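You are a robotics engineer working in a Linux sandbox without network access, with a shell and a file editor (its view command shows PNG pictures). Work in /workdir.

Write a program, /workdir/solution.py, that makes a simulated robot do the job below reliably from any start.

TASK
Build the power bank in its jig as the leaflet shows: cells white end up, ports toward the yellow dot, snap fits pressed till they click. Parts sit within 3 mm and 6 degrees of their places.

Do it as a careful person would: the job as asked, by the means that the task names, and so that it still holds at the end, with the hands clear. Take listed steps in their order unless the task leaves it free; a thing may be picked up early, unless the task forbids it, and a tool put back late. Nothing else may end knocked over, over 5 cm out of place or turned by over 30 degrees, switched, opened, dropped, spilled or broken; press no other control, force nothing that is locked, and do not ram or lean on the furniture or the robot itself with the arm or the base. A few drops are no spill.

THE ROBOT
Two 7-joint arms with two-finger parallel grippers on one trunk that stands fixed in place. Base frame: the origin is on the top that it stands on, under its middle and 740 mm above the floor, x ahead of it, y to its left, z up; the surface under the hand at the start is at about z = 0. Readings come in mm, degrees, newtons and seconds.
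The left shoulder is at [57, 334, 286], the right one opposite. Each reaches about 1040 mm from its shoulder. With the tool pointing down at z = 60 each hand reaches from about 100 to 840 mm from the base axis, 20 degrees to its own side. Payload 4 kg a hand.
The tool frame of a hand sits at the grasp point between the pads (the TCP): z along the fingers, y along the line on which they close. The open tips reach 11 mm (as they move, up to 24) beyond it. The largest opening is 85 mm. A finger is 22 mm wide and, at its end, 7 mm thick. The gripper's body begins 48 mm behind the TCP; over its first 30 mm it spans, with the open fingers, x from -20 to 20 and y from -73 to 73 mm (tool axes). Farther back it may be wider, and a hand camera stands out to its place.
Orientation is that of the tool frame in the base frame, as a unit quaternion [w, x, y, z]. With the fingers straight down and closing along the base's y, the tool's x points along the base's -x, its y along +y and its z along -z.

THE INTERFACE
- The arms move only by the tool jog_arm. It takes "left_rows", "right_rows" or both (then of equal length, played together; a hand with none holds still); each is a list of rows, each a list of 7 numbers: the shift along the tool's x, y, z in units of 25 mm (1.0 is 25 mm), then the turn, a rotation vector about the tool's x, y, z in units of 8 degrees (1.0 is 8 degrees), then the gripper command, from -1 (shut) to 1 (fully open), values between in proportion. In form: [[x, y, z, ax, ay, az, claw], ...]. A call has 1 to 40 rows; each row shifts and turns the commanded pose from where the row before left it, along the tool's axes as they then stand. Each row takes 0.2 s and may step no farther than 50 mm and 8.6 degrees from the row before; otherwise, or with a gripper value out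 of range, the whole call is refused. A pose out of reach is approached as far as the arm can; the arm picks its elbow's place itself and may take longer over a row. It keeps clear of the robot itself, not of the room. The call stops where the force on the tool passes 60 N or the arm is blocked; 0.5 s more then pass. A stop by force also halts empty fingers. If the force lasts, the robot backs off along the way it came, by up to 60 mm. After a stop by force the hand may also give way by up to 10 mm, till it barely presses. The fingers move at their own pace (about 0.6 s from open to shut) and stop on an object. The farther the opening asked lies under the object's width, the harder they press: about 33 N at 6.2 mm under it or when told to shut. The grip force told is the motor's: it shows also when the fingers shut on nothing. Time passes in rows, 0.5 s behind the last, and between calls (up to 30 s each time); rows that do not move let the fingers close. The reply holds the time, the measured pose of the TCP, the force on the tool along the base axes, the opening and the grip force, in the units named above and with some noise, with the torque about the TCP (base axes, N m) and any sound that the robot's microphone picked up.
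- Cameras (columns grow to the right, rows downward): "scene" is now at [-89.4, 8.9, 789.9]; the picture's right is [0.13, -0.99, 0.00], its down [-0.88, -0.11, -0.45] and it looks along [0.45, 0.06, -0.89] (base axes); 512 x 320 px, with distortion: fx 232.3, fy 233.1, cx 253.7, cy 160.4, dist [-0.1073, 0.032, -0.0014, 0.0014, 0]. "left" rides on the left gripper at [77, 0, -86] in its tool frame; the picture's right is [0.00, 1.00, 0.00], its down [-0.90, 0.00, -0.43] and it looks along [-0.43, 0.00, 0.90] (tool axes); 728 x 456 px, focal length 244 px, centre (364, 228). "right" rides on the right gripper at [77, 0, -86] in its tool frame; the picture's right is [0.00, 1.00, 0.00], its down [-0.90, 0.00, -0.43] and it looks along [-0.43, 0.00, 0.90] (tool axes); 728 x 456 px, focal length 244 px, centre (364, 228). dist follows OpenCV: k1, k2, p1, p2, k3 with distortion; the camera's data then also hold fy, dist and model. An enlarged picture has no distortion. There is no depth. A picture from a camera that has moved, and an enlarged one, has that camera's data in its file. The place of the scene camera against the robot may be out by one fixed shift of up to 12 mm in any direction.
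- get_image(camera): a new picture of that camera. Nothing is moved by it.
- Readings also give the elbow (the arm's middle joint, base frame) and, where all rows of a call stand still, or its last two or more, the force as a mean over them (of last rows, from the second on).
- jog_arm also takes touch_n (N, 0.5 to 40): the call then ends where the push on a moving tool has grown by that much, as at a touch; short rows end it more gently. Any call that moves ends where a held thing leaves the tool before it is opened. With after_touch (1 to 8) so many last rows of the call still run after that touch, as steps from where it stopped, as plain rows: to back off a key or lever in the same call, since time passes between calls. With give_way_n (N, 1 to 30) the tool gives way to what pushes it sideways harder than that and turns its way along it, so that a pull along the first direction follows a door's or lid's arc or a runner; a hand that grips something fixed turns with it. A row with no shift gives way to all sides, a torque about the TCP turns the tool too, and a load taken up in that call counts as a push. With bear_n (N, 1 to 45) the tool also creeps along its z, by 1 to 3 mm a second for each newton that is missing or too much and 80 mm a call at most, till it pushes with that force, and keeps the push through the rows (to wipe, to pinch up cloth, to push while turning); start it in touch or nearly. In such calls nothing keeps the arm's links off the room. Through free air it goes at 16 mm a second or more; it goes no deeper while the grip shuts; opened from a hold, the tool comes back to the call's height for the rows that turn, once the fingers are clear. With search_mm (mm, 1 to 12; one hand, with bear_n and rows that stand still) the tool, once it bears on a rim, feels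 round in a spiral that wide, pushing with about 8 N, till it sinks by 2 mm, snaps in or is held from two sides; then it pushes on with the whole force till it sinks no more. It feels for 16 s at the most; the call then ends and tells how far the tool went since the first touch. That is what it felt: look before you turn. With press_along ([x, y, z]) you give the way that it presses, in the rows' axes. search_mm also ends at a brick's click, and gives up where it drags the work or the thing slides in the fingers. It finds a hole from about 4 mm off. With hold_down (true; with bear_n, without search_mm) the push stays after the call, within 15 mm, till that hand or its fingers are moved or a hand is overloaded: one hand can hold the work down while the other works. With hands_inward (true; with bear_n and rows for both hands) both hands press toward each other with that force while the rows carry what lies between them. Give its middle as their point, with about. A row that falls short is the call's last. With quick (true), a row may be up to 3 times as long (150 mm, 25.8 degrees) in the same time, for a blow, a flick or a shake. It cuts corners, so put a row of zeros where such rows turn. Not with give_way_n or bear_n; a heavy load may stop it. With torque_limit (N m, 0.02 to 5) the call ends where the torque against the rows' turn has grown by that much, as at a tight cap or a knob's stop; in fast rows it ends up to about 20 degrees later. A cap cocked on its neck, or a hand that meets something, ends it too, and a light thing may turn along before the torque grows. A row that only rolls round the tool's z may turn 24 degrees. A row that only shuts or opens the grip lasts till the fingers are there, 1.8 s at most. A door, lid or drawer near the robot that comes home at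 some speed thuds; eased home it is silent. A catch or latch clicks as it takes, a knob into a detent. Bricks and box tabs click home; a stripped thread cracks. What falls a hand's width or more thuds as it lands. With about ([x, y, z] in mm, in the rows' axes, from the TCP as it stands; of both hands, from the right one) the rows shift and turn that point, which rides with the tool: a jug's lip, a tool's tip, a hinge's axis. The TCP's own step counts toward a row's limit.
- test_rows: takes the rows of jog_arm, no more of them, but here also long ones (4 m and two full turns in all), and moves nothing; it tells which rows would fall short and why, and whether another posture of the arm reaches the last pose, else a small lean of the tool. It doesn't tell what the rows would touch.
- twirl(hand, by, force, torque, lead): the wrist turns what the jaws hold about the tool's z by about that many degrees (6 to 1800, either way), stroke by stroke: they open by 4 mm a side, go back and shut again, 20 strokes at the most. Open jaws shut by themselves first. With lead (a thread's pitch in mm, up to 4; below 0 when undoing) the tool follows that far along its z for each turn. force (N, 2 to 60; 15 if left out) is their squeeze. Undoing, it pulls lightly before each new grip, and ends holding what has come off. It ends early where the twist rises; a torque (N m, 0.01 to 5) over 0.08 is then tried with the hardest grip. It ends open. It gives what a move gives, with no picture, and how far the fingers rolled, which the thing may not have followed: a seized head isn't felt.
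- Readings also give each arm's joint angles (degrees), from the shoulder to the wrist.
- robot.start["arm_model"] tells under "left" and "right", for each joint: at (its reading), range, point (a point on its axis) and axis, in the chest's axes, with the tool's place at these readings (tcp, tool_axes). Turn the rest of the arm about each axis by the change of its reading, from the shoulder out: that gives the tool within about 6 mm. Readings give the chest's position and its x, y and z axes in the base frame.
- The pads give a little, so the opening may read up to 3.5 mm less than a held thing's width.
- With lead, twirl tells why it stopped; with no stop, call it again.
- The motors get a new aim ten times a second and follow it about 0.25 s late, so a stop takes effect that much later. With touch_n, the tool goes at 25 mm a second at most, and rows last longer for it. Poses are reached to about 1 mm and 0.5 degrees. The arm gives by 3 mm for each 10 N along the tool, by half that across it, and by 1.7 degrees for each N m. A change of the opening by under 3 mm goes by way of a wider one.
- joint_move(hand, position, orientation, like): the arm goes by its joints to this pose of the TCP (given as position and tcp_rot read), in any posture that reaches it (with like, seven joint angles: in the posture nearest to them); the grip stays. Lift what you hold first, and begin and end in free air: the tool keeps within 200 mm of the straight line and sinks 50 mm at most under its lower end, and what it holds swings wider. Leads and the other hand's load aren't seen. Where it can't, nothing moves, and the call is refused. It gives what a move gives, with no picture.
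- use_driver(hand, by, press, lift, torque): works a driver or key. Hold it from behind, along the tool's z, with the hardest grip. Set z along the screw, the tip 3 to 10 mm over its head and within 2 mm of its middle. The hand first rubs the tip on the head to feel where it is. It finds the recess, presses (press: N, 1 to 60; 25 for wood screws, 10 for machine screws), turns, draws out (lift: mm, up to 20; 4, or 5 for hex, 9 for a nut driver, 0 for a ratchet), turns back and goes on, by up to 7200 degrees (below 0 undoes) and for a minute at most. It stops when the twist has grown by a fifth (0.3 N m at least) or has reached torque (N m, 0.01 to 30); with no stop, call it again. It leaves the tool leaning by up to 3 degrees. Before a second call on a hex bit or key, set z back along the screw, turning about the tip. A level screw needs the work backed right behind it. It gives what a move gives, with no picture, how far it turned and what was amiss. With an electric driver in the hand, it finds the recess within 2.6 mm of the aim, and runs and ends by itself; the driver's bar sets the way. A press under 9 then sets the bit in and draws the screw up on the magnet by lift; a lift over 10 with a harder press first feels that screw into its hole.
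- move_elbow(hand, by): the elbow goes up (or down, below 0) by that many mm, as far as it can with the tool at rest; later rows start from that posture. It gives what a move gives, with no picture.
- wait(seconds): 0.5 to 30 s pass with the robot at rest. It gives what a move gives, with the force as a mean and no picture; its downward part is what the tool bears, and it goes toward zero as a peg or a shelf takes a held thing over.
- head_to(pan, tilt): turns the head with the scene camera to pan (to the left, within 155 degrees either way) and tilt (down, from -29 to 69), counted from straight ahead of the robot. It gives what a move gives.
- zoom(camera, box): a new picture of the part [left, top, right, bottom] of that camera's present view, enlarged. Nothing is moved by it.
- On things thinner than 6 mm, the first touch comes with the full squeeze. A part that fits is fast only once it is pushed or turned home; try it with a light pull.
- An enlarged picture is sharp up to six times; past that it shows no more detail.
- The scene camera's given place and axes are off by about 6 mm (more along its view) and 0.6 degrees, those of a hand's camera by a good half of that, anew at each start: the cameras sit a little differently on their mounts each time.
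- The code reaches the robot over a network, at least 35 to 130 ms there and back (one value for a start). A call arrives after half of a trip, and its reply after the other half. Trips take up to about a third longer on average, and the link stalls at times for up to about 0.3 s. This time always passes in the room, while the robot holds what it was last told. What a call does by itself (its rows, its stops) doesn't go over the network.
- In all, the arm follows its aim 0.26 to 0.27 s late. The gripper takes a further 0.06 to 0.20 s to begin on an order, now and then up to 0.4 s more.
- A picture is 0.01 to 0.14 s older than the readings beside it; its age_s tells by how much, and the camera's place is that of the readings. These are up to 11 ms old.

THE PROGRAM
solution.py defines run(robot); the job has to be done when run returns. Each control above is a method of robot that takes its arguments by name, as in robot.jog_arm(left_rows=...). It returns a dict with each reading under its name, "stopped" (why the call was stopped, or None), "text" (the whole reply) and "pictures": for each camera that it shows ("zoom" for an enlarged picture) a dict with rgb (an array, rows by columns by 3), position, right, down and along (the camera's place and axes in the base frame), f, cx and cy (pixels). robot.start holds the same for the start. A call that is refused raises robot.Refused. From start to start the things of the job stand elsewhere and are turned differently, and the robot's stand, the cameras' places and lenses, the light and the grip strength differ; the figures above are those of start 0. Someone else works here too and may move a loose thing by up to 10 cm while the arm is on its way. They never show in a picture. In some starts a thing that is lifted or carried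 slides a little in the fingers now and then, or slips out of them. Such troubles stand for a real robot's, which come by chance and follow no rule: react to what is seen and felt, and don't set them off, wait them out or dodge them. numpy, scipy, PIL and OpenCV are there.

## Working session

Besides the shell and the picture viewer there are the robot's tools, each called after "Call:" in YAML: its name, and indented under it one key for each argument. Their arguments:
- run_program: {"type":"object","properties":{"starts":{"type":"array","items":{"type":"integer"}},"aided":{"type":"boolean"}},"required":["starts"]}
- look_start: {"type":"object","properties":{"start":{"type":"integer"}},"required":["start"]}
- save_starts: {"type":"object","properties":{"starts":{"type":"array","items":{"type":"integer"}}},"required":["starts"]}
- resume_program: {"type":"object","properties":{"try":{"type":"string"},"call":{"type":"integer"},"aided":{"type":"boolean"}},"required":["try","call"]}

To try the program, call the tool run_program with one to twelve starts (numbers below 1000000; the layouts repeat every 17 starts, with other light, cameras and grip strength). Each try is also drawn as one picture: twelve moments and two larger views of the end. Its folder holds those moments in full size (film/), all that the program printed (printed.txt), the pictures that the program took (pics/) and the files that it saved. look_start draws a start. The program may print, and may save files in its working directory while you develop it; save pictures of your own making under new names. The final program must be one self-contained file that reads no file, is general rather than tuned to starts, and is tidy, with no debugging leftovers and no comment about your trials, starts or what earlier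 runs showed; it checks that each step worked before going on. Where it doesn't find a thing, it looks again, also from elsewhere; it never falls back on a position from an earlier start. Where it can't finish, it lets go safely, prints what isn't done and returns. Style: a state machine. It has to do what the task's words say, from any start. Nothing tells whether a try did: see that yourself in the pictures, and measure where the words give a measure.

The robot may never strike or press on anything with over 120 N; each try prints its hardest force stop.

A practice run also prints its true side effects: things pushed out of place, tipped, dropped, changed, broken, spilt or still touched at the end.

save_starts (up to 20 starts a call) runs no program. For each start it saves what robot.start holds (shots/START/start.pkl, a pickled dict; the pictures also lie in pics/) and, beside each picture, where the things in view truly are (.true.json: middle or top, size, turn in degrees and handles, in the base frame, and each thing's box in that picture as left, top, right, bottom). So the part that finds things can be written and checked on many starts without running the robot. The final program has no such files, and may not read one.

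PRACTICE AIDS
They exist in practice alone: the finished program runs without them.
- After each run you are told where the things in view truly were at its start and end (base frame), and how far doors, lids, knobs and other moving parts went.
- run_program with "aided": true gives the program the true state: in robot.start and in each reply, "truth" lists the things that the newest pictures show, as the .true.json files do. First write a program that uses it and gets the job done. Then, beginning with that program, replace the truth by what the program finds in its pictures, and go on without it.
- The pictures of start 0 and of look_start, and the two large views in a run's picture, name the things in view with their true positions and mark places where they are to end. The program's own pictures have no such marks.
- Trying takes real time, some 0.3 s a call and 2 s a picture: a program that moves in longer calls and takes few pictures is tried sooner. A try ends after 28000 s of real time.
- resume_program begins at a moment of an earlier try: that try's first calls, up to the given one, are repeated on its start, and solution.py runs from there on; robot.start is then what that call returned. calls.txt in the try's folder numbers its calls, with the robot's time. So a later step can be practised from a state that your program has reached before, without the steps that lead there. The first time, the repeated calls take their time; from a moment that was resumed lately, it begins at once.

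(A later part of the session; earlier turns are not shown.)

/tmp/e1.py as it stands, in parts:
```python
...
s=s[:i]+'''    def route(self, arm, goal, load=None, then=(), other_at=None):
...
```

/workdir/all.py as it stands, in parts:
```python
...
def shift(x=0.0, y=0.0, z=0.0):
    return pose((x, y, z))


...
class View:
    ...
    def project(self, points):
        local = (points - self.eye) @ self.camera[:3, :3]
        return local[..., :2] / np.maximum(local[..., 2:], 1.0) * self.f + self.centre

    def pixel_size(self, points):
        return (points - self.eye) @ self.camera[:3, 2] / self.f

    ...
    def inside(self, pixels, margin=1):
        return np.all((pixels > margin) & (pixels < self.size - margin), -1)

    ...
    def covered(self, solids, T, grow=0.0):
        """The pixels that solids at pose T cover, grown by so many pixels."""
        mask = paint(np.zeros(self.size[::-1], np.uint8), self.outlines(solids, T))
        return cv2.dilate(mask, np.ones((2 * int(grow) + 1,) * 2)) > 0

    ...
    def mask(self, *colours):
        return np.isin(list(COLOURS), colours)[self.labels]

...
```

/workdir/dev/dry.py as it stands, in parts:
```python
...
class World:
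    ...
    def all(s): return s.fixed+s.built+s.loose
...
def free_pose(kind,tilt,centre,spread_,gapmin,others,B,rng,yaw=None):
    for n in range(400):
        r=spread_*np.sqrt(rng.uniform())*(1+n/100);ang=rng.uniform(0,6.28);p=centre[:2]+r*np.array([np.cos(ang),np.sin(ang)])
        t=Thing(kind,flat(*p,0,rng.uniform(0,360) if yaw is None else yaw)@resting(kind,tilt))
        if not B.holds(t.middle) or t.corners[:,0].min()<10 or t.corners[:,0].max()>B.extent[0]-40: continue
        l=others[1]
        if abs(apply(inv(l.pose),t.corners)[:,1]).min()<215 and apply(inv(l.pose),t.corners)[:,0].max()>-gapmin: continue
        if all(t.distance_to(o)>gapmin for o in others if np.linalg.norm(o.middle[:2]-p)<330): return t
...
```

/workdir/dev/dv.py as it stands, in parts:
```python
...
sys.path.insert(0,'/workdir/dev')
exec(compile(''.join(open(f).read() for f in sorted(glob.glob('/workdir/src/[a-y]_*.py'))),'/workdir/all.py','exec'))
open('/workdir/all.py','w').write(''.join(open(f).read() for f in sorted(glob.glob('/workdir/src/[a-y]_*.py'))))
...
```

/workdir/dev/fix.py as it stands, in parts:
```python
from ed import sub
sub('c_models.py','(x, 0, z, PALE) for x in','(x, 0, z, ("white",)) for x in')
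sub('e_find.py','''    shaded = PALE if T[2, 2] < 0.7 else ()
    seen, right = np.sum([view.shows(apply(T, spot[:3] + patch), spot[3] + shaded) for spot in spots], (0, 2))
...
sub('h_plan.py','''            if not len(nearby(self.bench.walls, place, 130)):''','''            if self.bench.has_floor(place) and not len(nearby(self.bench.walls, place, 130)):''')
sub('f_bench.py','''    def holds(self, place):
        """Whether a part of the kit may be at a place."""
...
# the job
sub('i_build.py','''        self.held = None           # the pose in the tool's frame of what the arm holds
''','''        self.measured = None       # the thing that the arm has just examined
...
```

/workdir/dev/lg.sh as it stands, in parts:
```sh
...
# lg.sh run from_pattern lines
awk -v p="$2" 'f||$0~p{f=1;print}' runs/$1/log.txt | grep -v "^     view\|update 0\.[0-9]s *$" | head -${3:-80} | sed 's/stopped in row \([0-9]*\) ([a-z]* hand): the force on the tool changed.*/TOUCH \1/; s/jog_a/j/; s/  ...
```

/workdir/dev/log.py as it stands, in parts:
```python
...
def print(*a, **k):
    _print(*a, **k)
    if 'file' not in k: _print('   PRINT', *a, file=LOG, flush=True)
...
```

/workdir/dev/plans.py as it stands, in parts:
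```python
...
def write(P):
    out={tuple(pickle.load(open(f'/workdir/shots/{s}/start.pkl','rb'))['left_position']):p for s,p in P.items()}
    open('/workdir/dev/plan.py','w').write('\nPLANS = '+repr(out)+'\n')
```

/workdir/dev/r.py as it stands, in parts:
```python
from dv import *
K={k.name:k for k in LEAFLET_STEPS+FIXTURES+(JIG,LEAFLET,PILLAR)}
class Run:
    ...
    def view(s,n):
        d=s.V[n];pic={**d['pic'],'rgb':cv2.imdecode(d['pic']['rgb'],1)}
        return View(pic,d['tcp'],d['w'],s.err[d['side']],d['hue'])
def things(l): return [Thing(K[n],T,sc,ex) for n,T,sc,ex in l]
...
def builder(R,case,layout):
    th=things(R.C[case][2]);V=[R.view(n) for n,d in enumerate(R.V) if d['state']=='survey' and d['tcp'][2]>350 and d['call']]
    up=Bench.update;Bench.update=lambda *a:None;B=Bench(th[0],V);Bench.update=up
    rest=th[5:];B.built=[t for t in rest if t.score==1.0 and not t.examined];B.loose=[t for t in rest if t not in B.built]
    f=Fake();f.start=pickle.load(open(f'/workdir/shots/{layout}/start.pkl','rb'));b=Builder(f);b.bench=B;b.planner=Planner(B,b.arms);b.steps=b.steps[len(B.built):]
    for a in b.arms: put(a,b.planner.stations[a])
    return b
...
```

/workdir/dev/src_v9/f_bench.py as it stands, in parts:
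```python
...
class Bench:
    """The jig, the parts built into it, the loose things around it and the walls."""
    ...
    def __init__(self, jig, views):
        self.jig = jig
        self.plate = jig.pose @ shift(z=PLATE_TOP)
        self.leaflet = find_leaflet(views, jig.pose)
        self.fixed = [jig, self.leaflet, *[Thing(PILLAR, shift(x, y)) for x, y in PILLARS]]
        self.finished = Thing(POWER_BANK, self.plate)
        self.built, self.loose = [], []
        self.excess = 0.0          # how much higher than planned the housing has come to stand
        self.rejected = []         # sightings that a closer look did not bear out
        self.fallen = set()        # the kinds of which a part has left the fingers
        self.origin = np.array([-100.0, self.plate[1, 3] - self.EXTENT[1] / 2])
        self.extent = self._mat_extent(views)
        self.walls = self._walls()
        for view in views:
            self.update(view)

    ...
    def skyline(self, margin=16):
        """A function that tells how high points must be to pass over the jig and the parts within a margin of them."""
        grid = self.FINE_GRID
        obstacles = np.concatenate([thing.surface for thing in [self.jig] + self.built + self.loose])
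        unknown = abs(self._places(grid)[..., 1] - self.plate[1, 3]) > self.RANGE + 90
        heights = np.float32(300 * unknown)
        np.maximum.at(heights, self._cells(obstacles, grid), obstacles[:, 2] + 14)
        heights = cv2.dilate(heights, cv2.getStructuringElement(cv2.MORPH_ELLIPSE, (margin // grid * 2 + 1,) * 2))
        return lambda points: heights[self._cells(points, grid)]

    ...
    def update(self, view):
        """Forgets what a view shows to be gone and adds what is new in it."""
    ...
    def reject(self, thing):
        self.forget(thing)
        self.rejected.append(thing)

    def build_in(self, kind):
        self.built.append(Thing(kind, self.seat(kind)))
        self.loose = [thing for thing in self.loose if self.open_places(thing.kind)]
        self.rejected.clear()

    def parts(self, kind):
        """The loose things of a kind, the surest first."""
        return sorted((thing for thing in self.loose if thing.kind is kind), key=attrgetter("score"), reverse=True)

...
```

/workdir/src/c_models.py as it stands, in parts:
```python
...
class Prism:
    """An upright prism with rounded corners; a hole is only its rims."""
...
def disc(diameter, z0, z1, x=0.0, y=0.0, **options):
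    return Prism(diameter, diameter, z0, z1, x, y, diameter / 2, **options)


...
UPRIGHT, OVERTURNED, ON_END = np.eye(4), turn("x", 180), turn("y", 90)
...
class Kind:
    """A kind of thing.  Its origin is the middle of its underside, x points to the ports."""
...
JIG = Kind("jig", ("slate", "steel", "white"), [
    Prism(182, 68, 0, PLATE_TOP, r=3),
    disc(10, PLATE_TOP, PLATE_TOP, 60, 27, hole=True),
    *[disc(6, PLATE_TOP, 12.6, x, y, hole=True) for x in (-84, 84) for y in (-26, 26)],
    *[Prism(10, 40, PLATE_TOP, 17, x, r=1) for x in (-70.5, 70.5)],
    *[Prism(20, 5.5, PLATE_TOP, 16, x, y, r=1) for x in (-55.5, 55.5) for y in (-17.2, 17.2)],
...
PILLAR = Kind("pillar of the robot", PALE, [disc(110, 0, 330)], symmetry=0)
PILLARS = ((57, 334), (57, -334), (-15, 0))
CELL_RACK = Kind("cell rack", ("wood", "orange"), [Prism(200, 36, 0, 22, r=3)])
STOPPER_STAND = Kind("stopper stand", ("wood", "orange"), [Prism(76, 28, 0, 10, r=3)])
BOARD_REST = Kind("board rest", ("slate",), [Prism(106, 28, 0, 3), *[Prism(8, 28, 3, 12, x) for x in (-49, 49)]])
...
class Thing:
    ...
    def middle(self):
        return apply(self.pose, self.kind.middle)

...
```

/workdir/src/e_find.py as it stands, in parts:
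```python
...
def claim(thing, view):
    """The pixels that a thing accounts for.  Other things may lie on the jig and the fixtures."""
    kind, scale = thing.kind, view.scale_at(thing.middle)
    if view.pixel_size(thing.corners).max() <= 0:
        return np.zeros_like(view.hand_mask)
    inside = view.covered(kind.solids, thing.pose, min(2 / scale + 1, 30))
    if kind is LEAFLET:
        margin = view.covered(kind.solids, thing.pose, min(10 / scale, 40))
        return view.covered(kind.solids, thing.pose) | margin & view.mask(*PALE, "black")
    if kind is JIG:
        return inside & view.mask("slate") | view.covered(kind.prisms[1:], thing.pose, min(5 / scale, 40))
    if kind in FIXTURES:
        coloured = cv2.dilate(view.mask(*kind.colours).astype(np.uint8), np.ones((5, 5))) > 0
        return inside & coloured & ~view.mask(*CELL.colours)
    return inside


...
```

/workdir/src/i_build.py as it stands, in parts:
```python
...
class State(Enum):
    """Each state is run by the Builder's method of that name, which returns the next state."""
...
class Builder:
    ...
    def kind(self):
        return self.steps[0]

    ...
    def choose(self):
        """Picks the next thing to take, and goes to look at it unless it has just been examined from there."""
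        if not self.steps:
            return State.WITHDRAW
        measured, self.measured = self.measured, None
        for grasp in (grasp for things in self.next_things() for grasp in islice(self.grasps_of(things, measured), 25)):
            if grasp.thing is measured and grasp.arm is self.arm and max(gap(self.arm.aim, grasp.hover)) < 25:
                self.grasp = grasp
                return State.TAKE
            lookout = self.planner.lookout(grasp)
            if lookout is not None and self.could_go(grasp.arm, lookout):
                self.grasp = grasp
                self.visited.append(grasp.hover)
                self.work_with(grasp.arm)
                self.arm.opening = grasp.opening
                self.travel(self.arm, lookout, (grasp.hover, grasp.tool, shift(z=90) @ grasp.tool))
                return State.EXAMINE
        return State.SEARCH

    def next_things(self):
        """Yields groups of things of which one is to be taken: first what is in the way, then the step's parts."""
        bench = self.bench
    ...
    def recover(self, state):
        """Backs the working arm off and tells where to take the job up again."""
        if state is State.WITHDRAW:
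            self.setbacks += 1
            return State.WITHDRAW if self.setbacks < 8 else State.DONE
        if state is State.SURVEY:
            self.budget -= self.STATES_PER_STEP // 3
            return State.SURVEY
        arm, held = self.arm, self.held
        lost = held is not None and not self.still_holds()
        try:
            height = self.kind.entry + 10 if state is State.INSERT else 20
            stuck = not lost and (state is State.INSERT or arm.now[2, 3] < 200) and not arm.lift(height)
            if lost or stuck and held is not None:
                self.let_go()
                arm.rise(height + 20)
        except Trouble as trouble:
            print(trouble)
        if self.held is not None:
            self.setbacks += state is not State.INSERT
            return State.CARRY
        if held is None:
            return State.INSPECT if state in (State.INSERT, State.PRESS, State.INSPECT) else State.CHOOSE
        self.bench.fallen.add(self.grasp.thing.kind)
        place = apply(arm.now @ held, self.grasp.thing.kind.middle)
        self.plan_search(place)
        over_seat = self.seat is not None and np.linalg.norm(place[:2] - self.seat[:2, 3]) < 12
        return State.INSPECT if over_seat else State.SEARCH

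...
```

```bash
cd /workdir; cp -r src dev/src_v10; cd dev; cat > x.py <<'E'
from r import *
import sys
tot=0
for f in sorted(glob.glob('/workdir/runs/03[5-9]*/data.pkl')):
    name=f.split('/')[-2]
    if name[:3] in('036','038'): continue
    R=Run(name);th=things(R.C[0][2]);B=None
    for n,d in enumerate(R.V):
        if d['state'] in('carry',) : continue
        v=R.view(n);P=np.array([(50,0,0),(70,25,104),(70,-25,104),(20,50,20),(20,-50,20.)])
        if not (v.inside(v.project(P))&(v.pixel_size(P)>0)).any(): continue
        if B is None:
            V=[R.view(n) for n,d in enumerate(R.V) if d['state']=='survey' and d['tcp'][2]>350 and d['call']]
            up=Bench.update;Bench.update=lambda *a:None;B=Bench(th[0],V);Bench.update=up
            h=B.holds;B.holds=lambda p:h(p) and p[0]<130 and abs(p[1])<160
        B.loose=[];B.update(v);tot+=1
        for t in B.loose: print(name,n,d['state'],t.kind.name,t.middle.round(),round(t.score,2))
print(tot,'views')
E
(time timeout 280 python3 x.py > /tmp/before.txt) 2>&1 | grep real &
sleep 8
python3 - <<'E'
def sub(f,a,b):
    f='/workdir/src/'+f;s=open(f).read(); assert s.count(a)==1,(a,s.count(a)); open(f,'w').write(s.replace(a,b))
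sub('c_models.py',"""PILLARS = ((57, 334), (57, -334), (-15, 0))
""","""PILLARS = ((57, 334), (57, -334), (-15, 0))
TRUNK_FOOT = Kind("foot of the trunk", ("black",), [Prism(216, 60, 89, 106, -33), disc(108, 0, 89)], symmetry=360)
""")
sub('f_bench.py',"""        self.fixed = [jig, self.leaflet, *[Thing(PILLAR, shift(x, y)) for x, y in PILLARS]]
""","""        self.trunk_foot = Thing(TRUNK_FOOT, UPRIGHT)
        self.fixed = [jig, self.leaflet, self.trunk_foot, *[Thing(PILLAR, shift(x, y)) for x, y in PILLARS]]
""")
sub('f_bench.py',"for thing in [self.jig] + self.built + self.loose])","for thing in [self.jig, self.trunk_foot] + self.built + self.loose])")
sub('f_bench.py',"""    def build_in(self, kind):""","""    def doubt(self, thing):
        \"\"\"Trusts a sighting less that the hands cannot get at, so that it gives way to a better one.\"\"\"
        thing.score -= 0.1
        if thing.score < 0.4:
            self.reject(thing)

    def build_in(self, kind):""")
sub('e_find.py',"""    if kind is JIG:
        return inside""","""    if kind is TRUNK_FOOT:
        return inside | view.covered(kind.solids, thing.pose, min(10 / scale, 40)) & view.mask("black", "steel", "slate")
    if kind is JIG:
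        return inside""")
sub('i_build.py',"""                return State.EXAMINE
        return State.SEARCH
""","""                return State.EXAMINE
        for thing in self.bench.parts(self.kind):
            self.bench.doubt(thing)
        return State.SEARCH
""")
sub('i_build.py',"""        if held is None:
            return State.INSPECT if""","""        if state is State.CHOOSE:
            self.bench.doubt(self.grasp.thing)
        if held is None:
            return State.INSPECT if""")
E
sed -i 's/K={k.name:k for k in LEAFLET_STEPS+FIXTURES+(JIG,LEAFLET,PILLAR)}/K={k.name:k for k in LEAFLET_STEPS+FIXTURES+(JIG,LEAFLET,PILLAR,TRUNK_FOOT)}/; s/rest=th\[5:\];/rest=[t for t in th[5:] if t.kind is not PILLAR];/' r.py
(time timeout 280 python3 x.py > /tmp/after.txt) 2>&1 | grep real; wait; echo BEFORE; cat /tmp/before.txt; echo AFTER; cat /tmp/after.txt
```

```text
real	1m45.690s
real	2m57.077s
BEFORE
035_start121 9 survey torch reflector [ 64. -89.   7.] 0.62
035_start121 56 examine torch reflector [ 65. -86.   7.] 0.65
035_start121 57 examine torch reflector [ 66. -89.   7.] 0.5
035_start121 58 examine torch reflector [ 66. -88.   6.] 0.58
035_start124 14 examine bottom cap [-15. 102.   7.] 0.59
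035_start124 16 examine charge board [109.  57.   6.] 0.82
035_start124 50 examine charge board [107.  52.   6.] 0.85
035_start124 50 examine bottom cap [ 37. -58.   7.] 0.73
035_start124 53 examine charge board [108.  53.   6.] 0.95
035_start124 53 examine top cap [ 15. -63.  14.] 0.52
035_start124 54 examine charge board [107.  46.   6.] 0.52
035_start125 18 search bottom cap [112.  14.   7.] 0.97
035_start125 19 examine bottom cap [111.  13.   7.] 0.92
035_start125 20 examine bottom cap [106.  14.   7.] 0.86
035_start126 72 examine bottom cap [ 21. -65.  14.] 0.59
035_start126 72 examine dust stopper [ 53. -26.   7.] 0.58
035_start126 72 examine torch reflector [  8. -89.   6.] 0.57
035_start126 101 search dust stopper [47.  4.  7.] 0.54
035_start126 101 search dust stopper [42. 22.  7.] 0.58
035_start126 107 search dust stopper [47. -8.  7.] 0.54
035_start126 107 search dust stopper [ 40. -25.   7.] 0.55
035_start126 133 search dust stopper [46.  2.  7.] 0.54
035_start126 135 search dust stopper [ 46. -11.   7.] 0.52
035_start127 4 survey black cell holder [125. -39.  12.] 0.93
035_start127 9 survey black cell holder [125. -38.  12.] 0.97
035_start127 21 examine black cell holder [124. -36.  12.] 0.9
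035_start127 75 search dust stopper [ 39. -26.   7.] 0.5
035_start127 95 search dust stopper [45.  5.  7.] 0.54
035_start127 103 search dust stopper [47. -3.  7.] 0.54
035_start127 111 search dust stopper [47. -6.  7.] 0.53
035_start127 111 search dust stopper [ 41. -24.   7.] 0.51
035_start127 113 search dust stopper [ 32. -52.   7.] 0.55
035_start127 113 search dust stopper [47. -0.  7.] 0.55
035_start131 4 survey torch lens [114.   9.   4.] 0.97
035_start131 9 survey torch lens [114.   8.   4.] 0.96
035_start131 48 examine dust stopper [44. 15.  7.] 0.52
035_start131 50 examine torch lens [114.   8.   4.] 0.97
035_start131 58 examine torch lens [113.   8.   4.] 0.91
035_start131 61 search torch lens [114.   9.   4.] 0.98
035_start131 61 search dust stopper [35. 48.  7.] 0.55
035_start131 61 search dust stopper [47. -5.  7.] 0.54
035_start131 71 examine torch lens [114.   9.   4.] 0.98
035_start134 4 survey bottom cap [98. 52.  7.] 0.8
035_start134 9 survey bottom cap [97. 53.  7.] 0.83
035_start134 16 examine bottom cap [97. 53.  7.] 0.88
035_start134 16 examine dust stopper [13. 81.  7.] 0.62
035_start134 16 examine dust stopper [31. 41.  7.] 0.66
035_start134 16 examine torch reflector [43. 10.  6.] 0.51
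035_start134 17 examine bottom cap [96. 59.  7.] 0.85
035_start135 4 survey black cell holder [134. 137.  12.] 0.98
035_start136 56 examine dust stopper [46. 44.  7.] 0.78
035_start136 56 examine dust stopper [44. 91.  7.] 0.51
037_start138 9 survey torch reflector [ 64. -89.   7.] 0.59
037_start139 9 survey dust stopper [ 25. -45.   7.] 0.52
037_start141 14 examine charge board [108.  53.   6.] 0.69
037_start141 46 examine charge board [108.  53.   6.] 0.9
037_start141 49 examine charge board [108.  54.   6.] 0.96
037_start141 50 examine charge board [107.  47.   6.] 0.52
037_start144 4 survey black cell holder [124. -38.  12.] 0.93
037_start144 9 survey black cell holder [125. -38.  12.] 0.98
037_start144 22 examine black cell holder [124. -38.  12.] 0.9
037_start146 4 survey dust stopper [40. 32.  7.] 0.54
037_start146 4 survey dust stopper [49. 12.  7.] 0.55
037_start147 4 survey dust stopper [41. 28.  7.] 0.53
037_start148 4 survey torch lens [115.   9.   4.] 0.96
037_start148 9 survey torch lens [113.   8.   4.] 0.96
037_start148 67 search torch lens [113.   7.   4.] 0.97
037_start148 67 search dust stopper [46. -4.  7.] 0.61
037_start148 67 search dust stopper [43. 16.  7.] 0.53
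037_start148 73 search torch lens [115.   9.   4.] 0.98
037_start148 73 search dust stopper [ 45. -16.   7.] 0.53
037_start148 73 search dust stopper [48.  2.  7.] 0.57
037_start148 83 search torch lens [115.   8.   4.] 0.96
037_start148 91 search torch lens [115.   9.   4.] 0.97
037_start148 93 search torch lens [113.   8.   4.] 0.96
037_start148 93 search dust stopper [47. -4.  7.] 0.52
037_start148 95 search dust stopper [ 40. -26.   7.] 0.52
037_start148 101 search dust stopper [ 45. -15.   7.] 0.55
037_start148 103 search torch lens [115.   8.   4.] 0.98
039_start150 4 survey torch reflector [109.  33.   7.] 0.64
039_start150 16 examine bottom cap [104. -80.   7.] 0.8
039_start150 16 examine dust stopper [41. 48.  7.] 0.62
039_start150 17 examine cell [69. 40. 33.] 0.54
039_start150 17 examine cell [67.  3. 33.] 0.54
039_start150 17 examine bottom cap [104. -80.   7.] 0.87
039_start150 18 examine bottom cap [104. -80.   7.] 0.97
039_start150 31 examine dust stopper [  7. -73.   7.] 0.7
039_start151 4 survey bottom cap [100.  52.   7.] 0.92
039_start151 9 survey bottom cap [97. 50.  7.] 0.84
039_start151 16 examine bottom cap [95. 59.  7.] 0.67
039_start151 17 examine bottom cap [97. 53.  7.] 0.74
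039_start152 4 survey black cell holder [134. 137.  12.] 0.97
039_start153 56 examine dust stopper [46. 43.  7.] 0.8
039_start153 56 examine dust stopper [46. 89.  7.] 0.57
039_start155 9 survey torch reflector [ 63. -90.   7.] 0.59
039_start155 66 search dust stopper [34. 42.  7.] 0.52
039_start156 17 examine cell [110. 162.  33.] 0.78
039_start157 4 survey dust stopper [48. 18.  7.] 0.52
039_start157 4 survey dust stopper [36. 36.  7.] 0.54
039_start157 45 search cell [41. 39. 33.] 0.5
039_start157 45 search dust stopper [ 45. -19.   7.] 0.56
039_start157 45 search dust stopper [48.  1.  7.] 0.56
039_start157 46 examine dust stopper [ 53. -55.   7.] 0.8
039_start157 48 examine cell [ 46. -46.   9.] 0.54
039_start157 48 examine dust stopper [41. 24.  7.] 0.52
039_start157 50 search cell [ 38. -42.  33.] 0.52
039_start157 50 search dust stopper [ 46. -17.   7.] 0.6
039_start157 50 search dust stopper [39. 26.  7.] 0.53
039_start157 59 examine dust stopper [48.  2.  7.] 0.52
039_start157 59 examine dust stopper [20. 57.  7.] 0.58
039_start157 62 examine dust stopper [21. 65.  7.] 0.65
039_start157 62 examine dust stopper [17. 87.  7.] 0.73
039_start157 65 examine bottom cap [ -36. -138.    7.] 0.64
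039_start157 68 examine bottom cap [ -20. -106.    7.] 0.62
039_start157 69 examine bottom cap [ 26. -72.   7.] 0.61
039_start157 71 examine dust stopper [19. 76.  7.] 0.7
039_start157 71 examine dust stopper [18. 59.  7.] 0.6
039_start157 96 examine cell [ 50. -94.  33.] 0.51
039_start157 96 examine cell [  69. -120.    9.] 0.6
039_start157 96 examine dust stopper [ 68. -67.   7.] 0.69
039_start157 96 examine dust stopper [ 50. -66.   7.] 0.74
039_start158 9 survey charge board [108.  51.   6.] 0.78
039_start158 14 examine charge board [108.  53.   6.] 0.58
039_start158 24 hand_over charge board [108.  54.   6.] 0.87
039_start158 24 hand_over dust stopper [ 45. -15.   7.] 0.51
039_start158 34 hand_over charge board [108.  55.   6.] 0.83
039_start158 39 hand_over charge board [109.  51.   6.] 0.71
039_start158 39 hand_over dust stopper [ 49. -14.   7.] 0.54
039_start158 72 examine charge board [108.  53.   6.] 0.88
039_start158 75 examine charge board [108.  53.   6.] 0.89
039_start158 75 examine dust stopper [47. -6.  7.] 0.53
039_start158 76 examine charge board [106.  41.   6.] 0.5
173 views
AFTER
035_start121 9 survey torch reflector [ 64. -89.   7.] 0.62
035_start121 56 examine torch reflector [ 65. -86.   7.] 0.65
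035_start121 57 examine torch reflector [ 66. -89.   7.] 0.5
035_start121 58 examine torch reflector [ 66. -88.   6.] 0.58
035_start124 14 examine bottom cap [-15. 102.   7.] 0.59
035_start124 16 examine charge board [109.  57.   6.] 0.82
035_start124 16 examine torch reflector [ 72. -24.   6.] 0.53
035_start124 50 examine charge board [107.  52.   6.] 0.85
035_start124 50 examine bottom cap [ 42. -53.   7.] 0.64
035_start124 50 examine torch reflector [21. 77.  6.] 0.52
035_start124 53 examine charge board [108.  53.   6.] 0.95
035_start124 54 examine charge board [107.  46.   6.] 0.52
035_start125 18 search bottom cap [113.  13.   7.] 0.9
035_start125 19 examine bottom cap [110.  14.   7.] 0.87
035_start126 72 examine bottom cap [ 22. -69.  14.] 0.53
035_start127 4 survey black cell holder [125. -39.  12.] 0.93
035_start127 9 survey black cell holder [125. -38.  12.] 0.97
035_start127 21 examine black cell holder [124. -36.  12.] 0.9
035_start131 4 survey torch lens [114.   9.   4.] 0.97
035_start131 9 survey torch lens [114.   8.   4.] 0.96
035_start131 50 examine torch lens [114.   8.   4.] 0.97
035_start131 58 examine torch lens [113.   8.   4.] 0.91
035_start131 58 examine torch reflector [ 56. -45.   6.] 0.55
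035_start131 61 search torch lens [114.   9.   4.] 0.98
035_start131 71 examine torch lens [114.   9.   4.] 0.98
035_start134 4 survey bottom cap [98. 52.  7.] 0.8
035_start134 9 survey bottom cap [97. 53.  7.] 0.83
035_start134 16 examine bottom cap [97. 53.  7.] 0.88
035_start134 17 examine bottom cap [96. 59.  7.] 0.85
035_start135 4 survey black cell holder [134. 137.  12.] 0.98
037_start138 9 survey torch reflector [ 64. -89.   7.] 0.59
037_start141 14 examine charge board [108.  53.   6.] 0.69
037_start141 46 examine charge board [108.  53.   6.] 0.9
037_start141 49 examine charge board [108.  54.   6.] 0.96
037_start141 50 examine charge board [107.  47.   6.] 0.52
037_start144 4 survey black cell holder [124. -38.  12.] 0.93
037_start144 9 survey black cell holder [125. -38.  12.] 0.98
037_start144 22 examine black cell holder [124. -38.  12.] 0.9
037_start144 23 examine torch reflector [ -4. -87.   6.] 0.63
037_start148 4 survey torch lens [115.   9.   4.] 0.96
037_start148 9 survey torch lens [113.   8.   4.] 0.96
037_start148 67 search torch lens [113.   7.   4.] 0.97
037_start148 73 search torch lens [115.   9.   4.] 0.98
037_start148 83 search torch lens [115.   8.   4.] 0.96
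037_start148 91 search torch lens [115.   9.   4.] 0.97
037_start148 93 search torch lens [113.   8.   4.] 0.96
037_start148 103 search torch lens [115.   8.   4.] 0.98
039_start150 4 survey torch reflector [109.  33.   7.] 0.64
039_start150 16 examine bottom cap [104. -80.   7.] 0.8
039_start150 17 examine bottom cap [104. -80.   7.] 0.87
039_start150 18 examine bottom cap [104. -80.   7.] 0.97
039_start151 4 survey bottom cap [100.  52.   7.] 0.92
039_start151 9 survey bottom cap [97. 50.  7.] 0.84
039_start151 16 examine bottom cap [95. 59.  7.] 0.67
039_start151 17 examine bottom cap [97. 53.  7.] 0.74
039_start152 4 survey black cell holder [134. 137.  12.] 0.97
039_start155 9 survey torch reflector [ 63. -90.   7.] 0.59
039_start156 17 examine cell [110. 162.  33.] 0.78
039_start157 65 examine bottom cap [ -36. -138.    7.] 0.64
039_start157 68 examine bottom cap [ -19. -106.    7.] 0.62
039_start157 69 examine bottom cap [ 36. -70.  14.] 0.61
039_start158 9 survey charge board [108.  51.   6.] 0.78
039_start158 14 examine charge board [108.  53.   6.] 0.58
039_start158 24 hand_over charge board [108.  54.   6.] 0.87
039_start158 34 hand_over charge board [108.  55.   6.] 0.83
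039_start158 39 hand_over charge board [109.  51.   6.] 0.71
039_start158 72 examine charge board [108.  53.   6.] 0.88
039_start158 75 examine charge board [108.  53.   6.] 0.89
039_start158 76 examine charge board [106.  41.   6.] 0.5
173 views
```

```bash
cd /workdir/dev; sed -n 150,200p dry.py | cut -c1-420
```

```text
    b=W.b=Builder(W);b.bench=B;b.planner=Planner(B,b.arms);W.arms=b.arms;W.arm={a.side:a for a in b.arms};W.fixed=list(B.fixed)
    B.loose=[t for t in ts[5:]];keep=B.likely_parts()+[t for t in B.loose if t.kind in FIXTURES];W.loose=[]
    for t in sorted(keep,key=lambda t:t.kind not in FIXTURES):
        if t.kind in FIXTURES or t.score>.7 and all(t.distance_to(o)>3 for o in W.fixed+W.loose if o.kind not in FIXTURES): W.loose.append(Thing(t.kind,t.pose))
    for kind in LEAFLET_STEPS:
        while sum(t.kind is kind for t in W.loose)<len(kind.places): W.loose.append(free_pose(kind,UPRIGHT,jig.middle+(-60,-150,0),200,15,W.fixed+W.loose,B,rng))
    for k,t in enumerate(W.loose):
        if t.kind in (BOARD,CELL,STOPPER) and any(o.kind in FIXTURES and t.distance_to(o)<3 for o in W.loose): t.pose=shift(z={BOARD:12,CELL:4,STOPPER:4}[t.kind]-t.level)@t.pose
    B.loose=[];k=0 if mode=='full' else int(rng.choice([0,1,2,4,7,8,9,10,11,12,13,14,15,16] if isinstance(mode,str) else mode[1]))
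    mode=mode if isinstance(mode,str) else mode[0]
    if mode=='fallen' and k==11 and seed<1000: k=15
    for kind in b.steps[:k]:
        W.loose.remove(next(t for t in W.loose if t.kind is kind));B.build_in(kind)
    b.steps=b.steps[k:];W.built=list(B.built);kind=b.kind
    for t in list(W.loose):     # what the first steps would have cleared away from the stack
        if k>1 and t.kind in LEAFLET_STEPS and (t.distance_to(jig)<3 or t.kind in LATE_PARTS and t.distance_to(B.finished)<55):
            W.loose.remove(t);W.loose.append(free_pose(t.kind,UPRIGHT,jig.middle+(-150,0,0),200,30,W.all()+[Thing(JIG,jig.pose@shift(0,y)) for y in(-40,40)],B,rng))
    B.loose=[noisy(t,1.2,.9) for t in W.loose];W.T,W.q,W.w={},{},{}
    for a in b.arms: T=b.planner.stations[a];W.T[a],W.q[a],W.w[a]=T,a.posture(T),30.;a.aim=T;a.opening=30.
    b.arms[0].readings.update(W.reply());b.arm=b.arms[0];t=None
    if mode!='full':
        old=[t for t in W.loose if t.kind is kind][-1];W.loose.remove(old);seen=next(o for o in B.loose if o.kind is kind and o.overlaps(old))
        if mode=='moved': t=free_pose(kind,UPRIGHT,old.middle,100,6,W.all(),B,rng)
        else:
            tilts=(ON_SIDE,) if kind is SLEEVE else (UPRIGHT,)+kind.tumbled if kind.long else kind.tumbled+(ON_END,);u=rng.uniform()
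            t=free_pose(kind,tilts[rng.integers(len(tilts))],u*old.middle+(1-u)*jig.middle,70,2,W.all(),B,rng);B.fallen.add(kind)
        W.loose.append(t);B.loose.remove(seen)
        for o in [o for o in W.loose if o.kind is kind and o is not t]:    # the others of its kind are built in first
            W.loose.remove(o);B.loose=[x for x in B.loose if x.kind is not kind];B.build_in(kind);W.built=list(B.built);b.steps.pop(0)
        B.loose.append(noisy(t,1.2,.8));b.steps=b.steps[:1];W.what=th(t);W.note('layout',seed%17,'jig',jig.middle.round(),W.what,'near',[(o.kind.name,round(t.distance_to(o))) for o in W.all() if o is not t and t.distance_to(o)<25])
    else: W.what='full'
    b.STATES_PER_STEP=b.budget=45;Builder.survey=lambda b:State.CHOOSE;c=time.process_time()
    try: b.run()
    except Exception: W.note(traceback.format_exc());W.events.add('CRASH')
    W.ok=not b.steps;W.cpu=time.process_time()-c
    return W
if __name__=='__main__':
    mode=sys.argv[1] if ':' not in sys.argv[1] else (sys.argv[1].split(':')[0],eval(sys.argv[1].split(':')[1]));seeds=eval(sys.argv[2])
    for seed in [seeds] if isinstance(seeds,int) else seeds:
        w=scenario(seed,mode,isinstance(seeds,int));tr=[l for l in w.log if 'PRINT' in l and 'built' not in l]
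        sys.stdout.write('%d %s %s t=%.0f cpu=%.0f ex %d det %d ho %d se %d tr %d %s\n'%(seed,'ok' if w.ok else 'FAIL',w.what,w.t,w.cpu,*[w.count.get(k,0) for k in('examine','detour','hand_over','search')],len(tr),sorted(w.events) or ''));sys.stdout.flush()
        if isinstance(seeds,int): sys.stdout.write('\n'.join(w.log)+'\n')
```

```bash
cd /workdir/dev; python3 - <<'E'
s=open('dry.py').read()
s=s.replace("        else:\n            tilts=","        elif mode=='near':\n            while t is None or t.middle[0]<85: t=free_pose(kind,UPRIGHT,np.array([105,0.]),100,6,W.all(),B,rng)\n        else:\n            tilts=")
open('dry.py','w').write(s)
E
(timeout 200 python3 dry.py near "range(0,60)" > /tmp/m.txt 2>&1 &  timeout 200 python3 dry.py full "[5,8,12,15,2,9]" > /tmp/f.txt 2>&1; wait); grep -c " ok " /tmp/m.txt; grep -v " ok .*det 0.*tr [0-9]* *$" /tmp/m.txt; cat /tmp/f.txt
```

```text
60
9 ok top cap [109.   8.   5.] yaw -78 tilt 0 t=49 cpu=1 ex 1 det 0 ho 0 se 0 tr 0 ['arms']
16 ok bottom cap [138. -71.   7.] yaw 117 tilt 0 t=57 cpu=6 ex 2 det 1 ho 0 se 0 tr 0 
20 ok torch lens [ 99. -76.   4.] yaw 20 tilt 0 t=40 cpu=2 ex 1 det 0 ho 0 se 0 tr 0 ['pole']
40 ok button [ 90. -52.   4.] yaw 52 tilt 0 t=40 cpu=2 ex 1 det 0 ho 0 se 0 tr 0 ['pole']
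5 ok full t=467 cpu=25 ex 17 det 0 ho 0 se 0 tr 0 ['arms', 'hand-foot of']
8 ok full t=514 cpu=33 ex 18 det 1 ho 0 se 0 tr 0 
12 ok full t=483 cpu=28 ex 18 det 1 ho 0 se 0 tr 0 ['pole']
15 ok full t=482 cpu=28 ex 18 det 1 ho 0 se 0 tr 0 ['arms', 'pole']
2 ok full t=569 cpu=34 ex 20 det 2 ho 0 se 0 tr 0 ['arms']
9 ok full t=507 cpu=26 ex 18 det 1 ho 0 se 0 tr 0 
```

```bash
cd /workdir/dev; timeout 100 python3 dry.py full 5 | grep -B3 -A2 '!!' | cut -c1-200 | head -50 & timeout 100 python3 dry.py full 2 | grep -B2 -A1 '!!' | cut -c1-200 | head -20 > /tmp/o.txt; wait; echo; cat /tmp/o.txt
```

```text
  222 carry -> INSERT cpu 0.1 
  226 insert -> ADVANCE cpu 0.1 
  226 advance -> CHOOSE cpu 0.0 
  228 !! arms joint choose right [158.  65. 131.] 91
  231 !! arms joint choose right [158.  65. 131.] 91
  231 !! arms jog choose right [158.  65. 113.] 92
  231 choose -> EXAMINE cpu 0.3 ('right', 'charge board [109.  53.   6.] yaw -103 tilt 0', 'yaw -103 lean -30 w 7 det 0 cost 232')
  232 !! arms jog examine right [141.  60.  98.] 83
  232 !! arms jog examine right [125.  56.  84.] 79
  232 !! arms jog examine right [108.  51.  69.] 81
  234 examine -> CHOOSE cpu 0.0 
  234 choose -> TAKE cpu 0.1 ('right', 'charge board [109.  53.   6.] yaw -100 tilt 0', 'yaw -100 lean -30 w 7 det 0 cost 211')
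  234 !! arms jog take right [108.  51.  69.] 79
  235 !! arms jog take right [107.  43.  55.] 93
  239 take -> CARRY cpu 0.1 
  239 !! hand-foot of jog carry right [104.  29.  82.] foot of the trunk [ 0.  0. 53.] yaw 0 tilt 0
  239 !! arms jog carry right [104.  29.  82.] 92
  240 !! arms jog carry right [104.  29. 119.] 87
  240 !! arms jog carry right [104.  29. 156.] 91
  252 carry -> INSERT cpu 0.3 
  256 insert -> ADVANCE cpu 0.1 

  273 insert -> ADVANCE cpu 0.1 
  273 advance -> CHOOSE cpu 0.0 
  274 !! arms joint choose left [ 277. -181.  132.] 90
  274 !! arms joint choose left [ 263. -197.  130.] 83
  278 !! arms joint choose left [ 263. -197.  130.] 83
  278 !! arms jog choose left [ 263. -197.  113.] 87
  278 choose -> EXAMINE cpu 0.5 ('left', 'charge board [ 316. -177.    6.] yaw 73 tilt 0', 'yaw 73 lean -30 w 7 det 0 cost 1561')
```

```bash
cd /workdir; f() { n=$(grep -n "$2" runs/039_start$1/log.txt | sed -n ${5:-1}p | cut -d: -f1); echo "=== $1 $2"; sed -n "$((n-$3)),$((n+$4))p" runs/039_start$1/log.txt | grep -v "^     view\|update [0-9]\.[0-9]s *$\| joint" | sed 's/stopped in row \([0-9]*\) ([a-z]* hand): the force on the tool changed.*/TOUCH \1/; s/jog_a/j/; s/  */ /g; s/ real=.*//; s/ yaw 0.0 tilt 0.0//g; s/tilt 0.0 lvl 0.0 //g; s/touch_n/t/' | cut -c1-165; }; f 160 "fingers met" 14 22; f 149 "30.8 mm" 14 40; grep "^[A-Z]" runs/039_start155/log.txt | awk '{printf "%s %s%s %s; ", substr($1,1,3), $2,$3,$4}' | sed 's/real=[0-9]*//g' | cut -c1-4200
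```

```text
=== 160 fingers met
 grasp left black cell holder [ 222.3 -112.2 12.5] yaw 166.5 s 0.93 tool [ 222.3 -112.18 27.11] yaw -194 lean -0 open 35 w 22.9 detours 0 cost 5
EXAMINE black cell holder@16 t=161
 #82 165.2 l j n=3 [ 221.9 -111.1 90.1] w 34.9 F [ 0.5 -0.2 -0.4] 
 measure case 8 black cell holder [ 222.3 -112.2 12.5] yaw 166.5 s 0.93 -> black cell holder [ 221.8 -112.9 12.5] yaw 167.3 s 0.94 0.8s 
CHOOSE black cell holder@16 t=166
 grasp left black cell holder [ 221.8 -112.9 12.5] yaw 167.3 s 0.94 tool [ 221.79 -112.87 27.11] yaw -193 lean -0 open 35 w 22.9 detours 0 cost -35
TAKE black cell holder@16 t=166
 #85 169.5 l j n=1 [ 220.7 -112.3 90.4] w 34.9 F [-0.6 -0.3 0.2] 
 #86 170.6 l j n=2 [ 222.2 -113.6 56.7] w 34.9 F [-0.5 -0.7 0.6] 
 #88 173.2 l j n=10 {'t': 5} [ 221.6 -112.9 48.2] w 34.9 F [0.4 0.9 0.7] TOUCH 5
 PRINT TAKE: the fingers met something at the black cell holder
 #89 174.8 l j n=5 {'t': 8} [ 221.5 -113.6 68.5] w 34.9 F [ 0.8 -0.3 0.7] 
CHOOSE black cell holder@16 t=175
 #90 177.5 l j n=2 [ 220.8 -111.6 127.3] w 34.9 F [ 0.3 0.4 -1.1] 
 grasp left black cell holder [ 221.8 -112.9 12.5] yaw 167.3 s 0.94 tool [ 221.79 -112.87 27.11] yaw -13 lean -0 open 35 w 22.9 detours 0 cost 7
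EXAMINE black cell holder@16 t=187
 + black cell holder [155.7 -80.3 12.5] yaw 168.0 s 0.80
 + board rest [ 255.3 -286.3 6. ] yaw 90.0 s 0.70 
 - board rest [ 254.2 -286.1 6. ] yaw 90.0 s 0.68
 - black cell holder [ 221.8 -112.9 12.5] yaw 167.3 s 0.70
 #95 190.5 l j n=3 [ 221.8 -113.5 89.4] w 34.9 F [ 0.1 -0.7 -0.4] 
 measure case 10 black cell holder [155.7 -80.3 12.5] yaw 168.0 s 0.80 -> black cell holder [155.6 -80.8 12.5] yaw 167.6 s 0.85 0.8s 
CHOOSE black cell holder@16 t=192
 #98 194.8 l j n=1 [ 221.3 -111.5 128.1] w 34.9 F [-0.2 0.2 0. ] 
 grasp left black cell holder [155.6 -80.8 12.5] yaw 167.6 s 0.85 tool [184.92 -87.31 27.11] yaw -12 lean -0 open 35 w 22.9 detours 0 cost 26
EXAMINE black cell holder@16 t=196
=== 149 30.8 mm
 #318 478.9 l j n=2 [237.4 387.1 89.4] w 30.1 F [-0.2 0.2 0.6] 
 #319 482.1 l j n=13 {'t': 5} [219.3 381. 56.2] w 30.1 F [-0.5 0.1 -0.5] 
 #320 483.3 l j n=2 [219.5 380.7 56.3] w 18.3 F [ 0. -0.9 0.4] 
 #321 484.5 l j n=3 {'t': 8} [219.9 380.6 70. ] w 18.1 F [ 0. -0.9 0.5] 
CARRY cell@10 t=484
 #322 485.8 l j n=3 [218.9 382.8 162.4] w 18.1 F [ 0.5 0.7 -0.1] 
 held case 33 cell moved [0.14 0.22 0.09] [0. 0.38 0. ] support 0.69 n 127 0.5s
 goal [379.97 180.74 27. ] tool z 83.35
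INSERT cell@10 t=492
 #328 493.0 l j n=2 [379.1 193.4 174.4] w 18.1 F [-0.4 -0.3 -0.5] 
 #329 496.5 l j n=14 {'t': 4} [380.3 193.3 114.2] w 18.1 F [ 0.1 0.4 -0.3] TOUCH 14
 PRINT INSERT: the cell stops 30.8 mm short of its seat
 #330 498.5 l j n=7 {'t': 8} [380.5 194.5 144.6] w 18.1 F [-0.7 -0.8 -0.6] 
CARRY cell@10 t=498
 #331 499.5 l j n=2 [380.9 194.5 191.2] w 18.1 F [-0.3 -0.2 0.2] 
 #334 501.5 l j n=1 [338.9 193.7 173.9] w 18.1 F [ 0.4 1.1 -0.5] 
 held case 34 cell moved [ 3.92 -0.03 16.94] [-0. 3.96 -0. ] support 0.78 n 152 0.5s
 goal [379.97 180.74 27. ] tool z 98.96
INSERT cell@10 t=503
 #337 504.3 l j n=2 [381.2 200.8 173.4] w 18.1 F [ 0.2 -0.4 -0.4] 
 #339 507.9 l j n=11 {'t': 4} [380.1 201.5 122.6] w 18.1 F [-0.4 -0.8 -1.7] 
 #341 510.7 l j n=33 {'t': 3} [380.2 201.5 116.2] w 18.1 F [ 0.7 -0.1 0.5] TOUCH 7
 #342 513.9 l j n=13 {'bear_n': 7, 'give_way_n': 1} [380.3 195.4 115.4] w 18.1 F [0.5 1.4 4.8] 
 PRINT INSERT: the cell stops 16.5 mm short of its seat
 #344 516.5 l j n=6 {'t': 8} [379. 195.5 146.1] w 18.1 F [ 1.1 0.2 -0.3] 
CARRY cell@10 t=516
 #345 517.6 l j n=2 [379.5 194.5 198.5] w 18.1 F [ 0.1 0.5 -0.8] 
 #348 519.5 l j n=1 [338.3 201.5 189.7] w 18.1 F [-0.3 -0.3 -0.4] 
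 held case 35 cell moved [ 1.07 -0.13 -2.24] [-0. 4.1 -0. ] support 0.83 n 143 1.1s
 goal [379.97 180.74 27. ] tool z 97.19
INSERT cell@10 t=521
 #351 522.2 l j n=2 [381.1 200.8 189.3] w 18.1 F [-0.2 0.2 -0.5] 
 #353 526.5 l j n=14 {'t': 4} [380.3 200.7 120.1] w 18.1 F [ 0.4 -0.2 -0.8] 
 #354 528.3 l j n=30 {'t': 3} [380.7 200. 114.9] w 18.1 F [0.3 1.2 0.4] TOUCH 6
 #355 531.5 l j n=13 {'bear_n': 7, 'give_way_n': 1} [380.9 191.2 107.6] w 18.1 F [-1.5 2.6 0.8] 
 #357 533.6 l j n=2 [380.8 191.2 107.4] w 26.8 F [-1.1 0. 0.6] 
 #358 534.8 l j n=3 [380.7 190.8 159.3] w 26.8 F [ 0.4 -0.4 0.2] 
INSPECT cell@10 t=535
ADVANCE cell@10 t=536
CHOOSE red cell holder@9 t=536
 #361 537.5 l j n=1 [381. 190.8 159. ] w 35.1 F [0.7 0.5 0.2] 
SUR bottomcap@17 t=0; CHO bottomcap@17 t=73; EXA bottomcap@17 t=100; CHO bottomcap@17 t=110; TAK bottomcap@17 t=110; CAR bottomcap@17 t=118; INS bottomcap@17 t=126; PRE bottomcap@17 t=137; ADV bottomcap@17 t=145; CHO blackcell holder@16; EXA blackcell holder@16; CHO blackcell holder@16; TAK blackcell holder@16; CAR blackcell holder@16; INS blackcell holder@16; ADV blackcell holder@16; CHO cell@15t=196 ; EXA cell@15t=200 ; CHO cell@15t=205 ; TAK cell@15t=205 ; CAR cell@15t=214 ; INS cell@15t=219 ; INS cell@15t=232 ; ADV cell@15t=233 ; CHO cell@14t=233 ; EXA cell@14t=250 ; CHO cell@14t=253 ; TAK cell@14t=253 ; CAR cell@14t=263 ; INS cell@14t=272 ; INS cell@14t=284 ; ADV cell@14t=285 ; CHO cell@13t=285 ; EXA cell@13t=291 ; CHO cell@13t=294 ; TAK cell@13t=294 ; CAR cell@13t=304 ; INS cell@13t=313 ; INS cell@13t=327 ; ADV cell@13t=328 ; CHO cell@12t=328 ; EXA cell@12t=333 ; CHO cell@12t=336 ; TAK cell@12t=336 ; CAR cell@12t=345 ; INS cell@12t=350 ; INS cell@12t=363 ; ADV cell@12t=364 ; CHO cell@11t=364 ; EXA cell@11t=378 ; CHO cell@11t=382 ; TAK cell@11t=382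 ; CAR cell@11t=391 ; INS cell@11t=403 ; INS cell@11t=416 ; ADV cell@11t=417 ; CHO cell@10t=417 ; EXA cell@10t=442 ; CHO cell@10t=446 ; TAK cell@10t=446 ; CAR cell@10t=454 ; INS cell@10t=465 ; INS cell@10t=480 ; ADV cell@10t=481 ; CHO redcell holder@9; EXA redcell holder@9; CHO redcell holder@9; TAK redcell holder@9; CAR redcell holder@9; INS redcell holder@9; PRE redcell holder@9; ADV redcell holder@9; CHO chargeboard@8 t=527; EXA chargeboard@8 t=534; CHO chargeboard@8 t=539; EXA chargeboard@8 t=546; CHO chargeboard@8 t=550; TAK chargeboard@8 t=550; CAR chargeboard@8 t=558; DET chargeboard@8 t=558; CHO chargeboard@8 t=582; EXA chargeboard@8 t=597; CHO chargeboard@8 t=601; TAK chargeboard@8 t=601; CAR chargeboard@8 t=609; INS chargeboard@8 t=616; ADV chargeboard@8 t=624; CHO torchreflector@7 t=624; EXA torchreflector@7 t=633; CHO torchreflector@7 t=637; TAK torchreflector@7 t=637; CAR torchreflector@7 t=645; INS torchreflector@7 t=654; ADV torchreflector@7 t=662; CHO sleeve@6t=662 ; EXA sleeve@6t=671 ; CHO sleeve@6t=675 ; TAK sleeve@6t=675 ; CAR sleeve@6t=684 ; SEA sleeve@6t=691 ; CHO sleeve@6t=698 ; EXA sleeve@6t=708 ; CHO sleeve@6t=740 ; SEA sleeve@6t=740 ; CHO sleeve@6t=749 ; SEA sleeve@6t=749 ; CHO sleeve@6t=753 ; SEA sleeve@6t=753 ; CHO sleeve@6t=761 ; SEA sleeve@6t=761 ; CHO sleeve@6t=771 ; SEA sleeve@6t=771 ; CHO sleeve@6t=777 ; SEA sleeve@6t=777 ; CHO sleeve@6t=784 ; SEA sleeve@6t=784 ; CHO sleeve@6t=790 ; EXA sleeve@6t=800 ; CHO sleeve@6t=806 ; EXA sleeve@6t=840 ; CHO sleeve@6t=845 ; TAK sleeve@6t=845 ; CAR sleeve@6t=883 ; INS sleeve@6t=889 ; PRE sleeve@6t=904 ; ADV sleeve@6t=912 ; CHO topcap@5 t=912; EXA topcap@5 t=929; CHO topcap@5 t=933; TAK topcap@5 t=933; CAR topcap@5 t=940; INS topcap@5 t=950; PRE topcap@5 t=957; ADV topcap@5 t=965; CHO torchlens@4 t=965;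 EXA torchlens@4 t=970; CHO torchlens@4 t=974; TAK torchlens@4 t=974; CAR torchlens@4 t=981; INS torchlens@4 t=987; ADV torchlens@4 t=995; CHO button@3t=995 ; EXA button@3t=1000 ; CHO button@3t=1003 ; TAK button@3t=1003 ; CAR button@3t=1010 ; INS button@3t=1016 ; PRE button@3t=1023 ; ADV button@3t=1030 ; CHO duststopper@2 t=1030; EXA duststopper@2 t=1040; CHO duststopper@2 t=1045; EXA duststopper@2 t=1062; CHO duststopper@2 t=1065; TAK duststopper@2 t=1065; CAR duststopper@2 t=1074; DET duststopper@2 t=1074; CHO duststopper@2 t=1085; EXA duststopper@2 t=1092; CHO duststopper@2 t=1095; TAK duststopper@2 t=1095; CAR duststopper@2 t=1103; INS duststopper@2 t=1116; ADV duststopper@2 t=1126; CHO duststopper@1 t=1126; EXA duststopper@1 t=1142; CHO duststopper@1 t=1146; EXA duststopper@1 t=1156; CHO duststopper@1 t=1161; TAK duststopper@1 t=1161; CAR duststopper@1 t=1168; DET duststopper@1 t=1168; CHO duststopper@1 t=1185; EXA duststopper@1 t=1201; CHO duststopper@1 t=1205; TAK duststopper@1 t=1205; CAR duststopper@1 t=1211; DET duststopper@1 t=1211; CHO duststopper@1 t=1235; EXA duststopper@1 t=1243; CHO duststopper@1 t=1247; TAK duststopper@1 t=1247; CAR duststopper@1 t=1254; INS duststopper@1 t=1262; ADV duststopper@1 t=1269; CHO t=1269 cpu=205; WIT t=1269 cpu=205; 
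```

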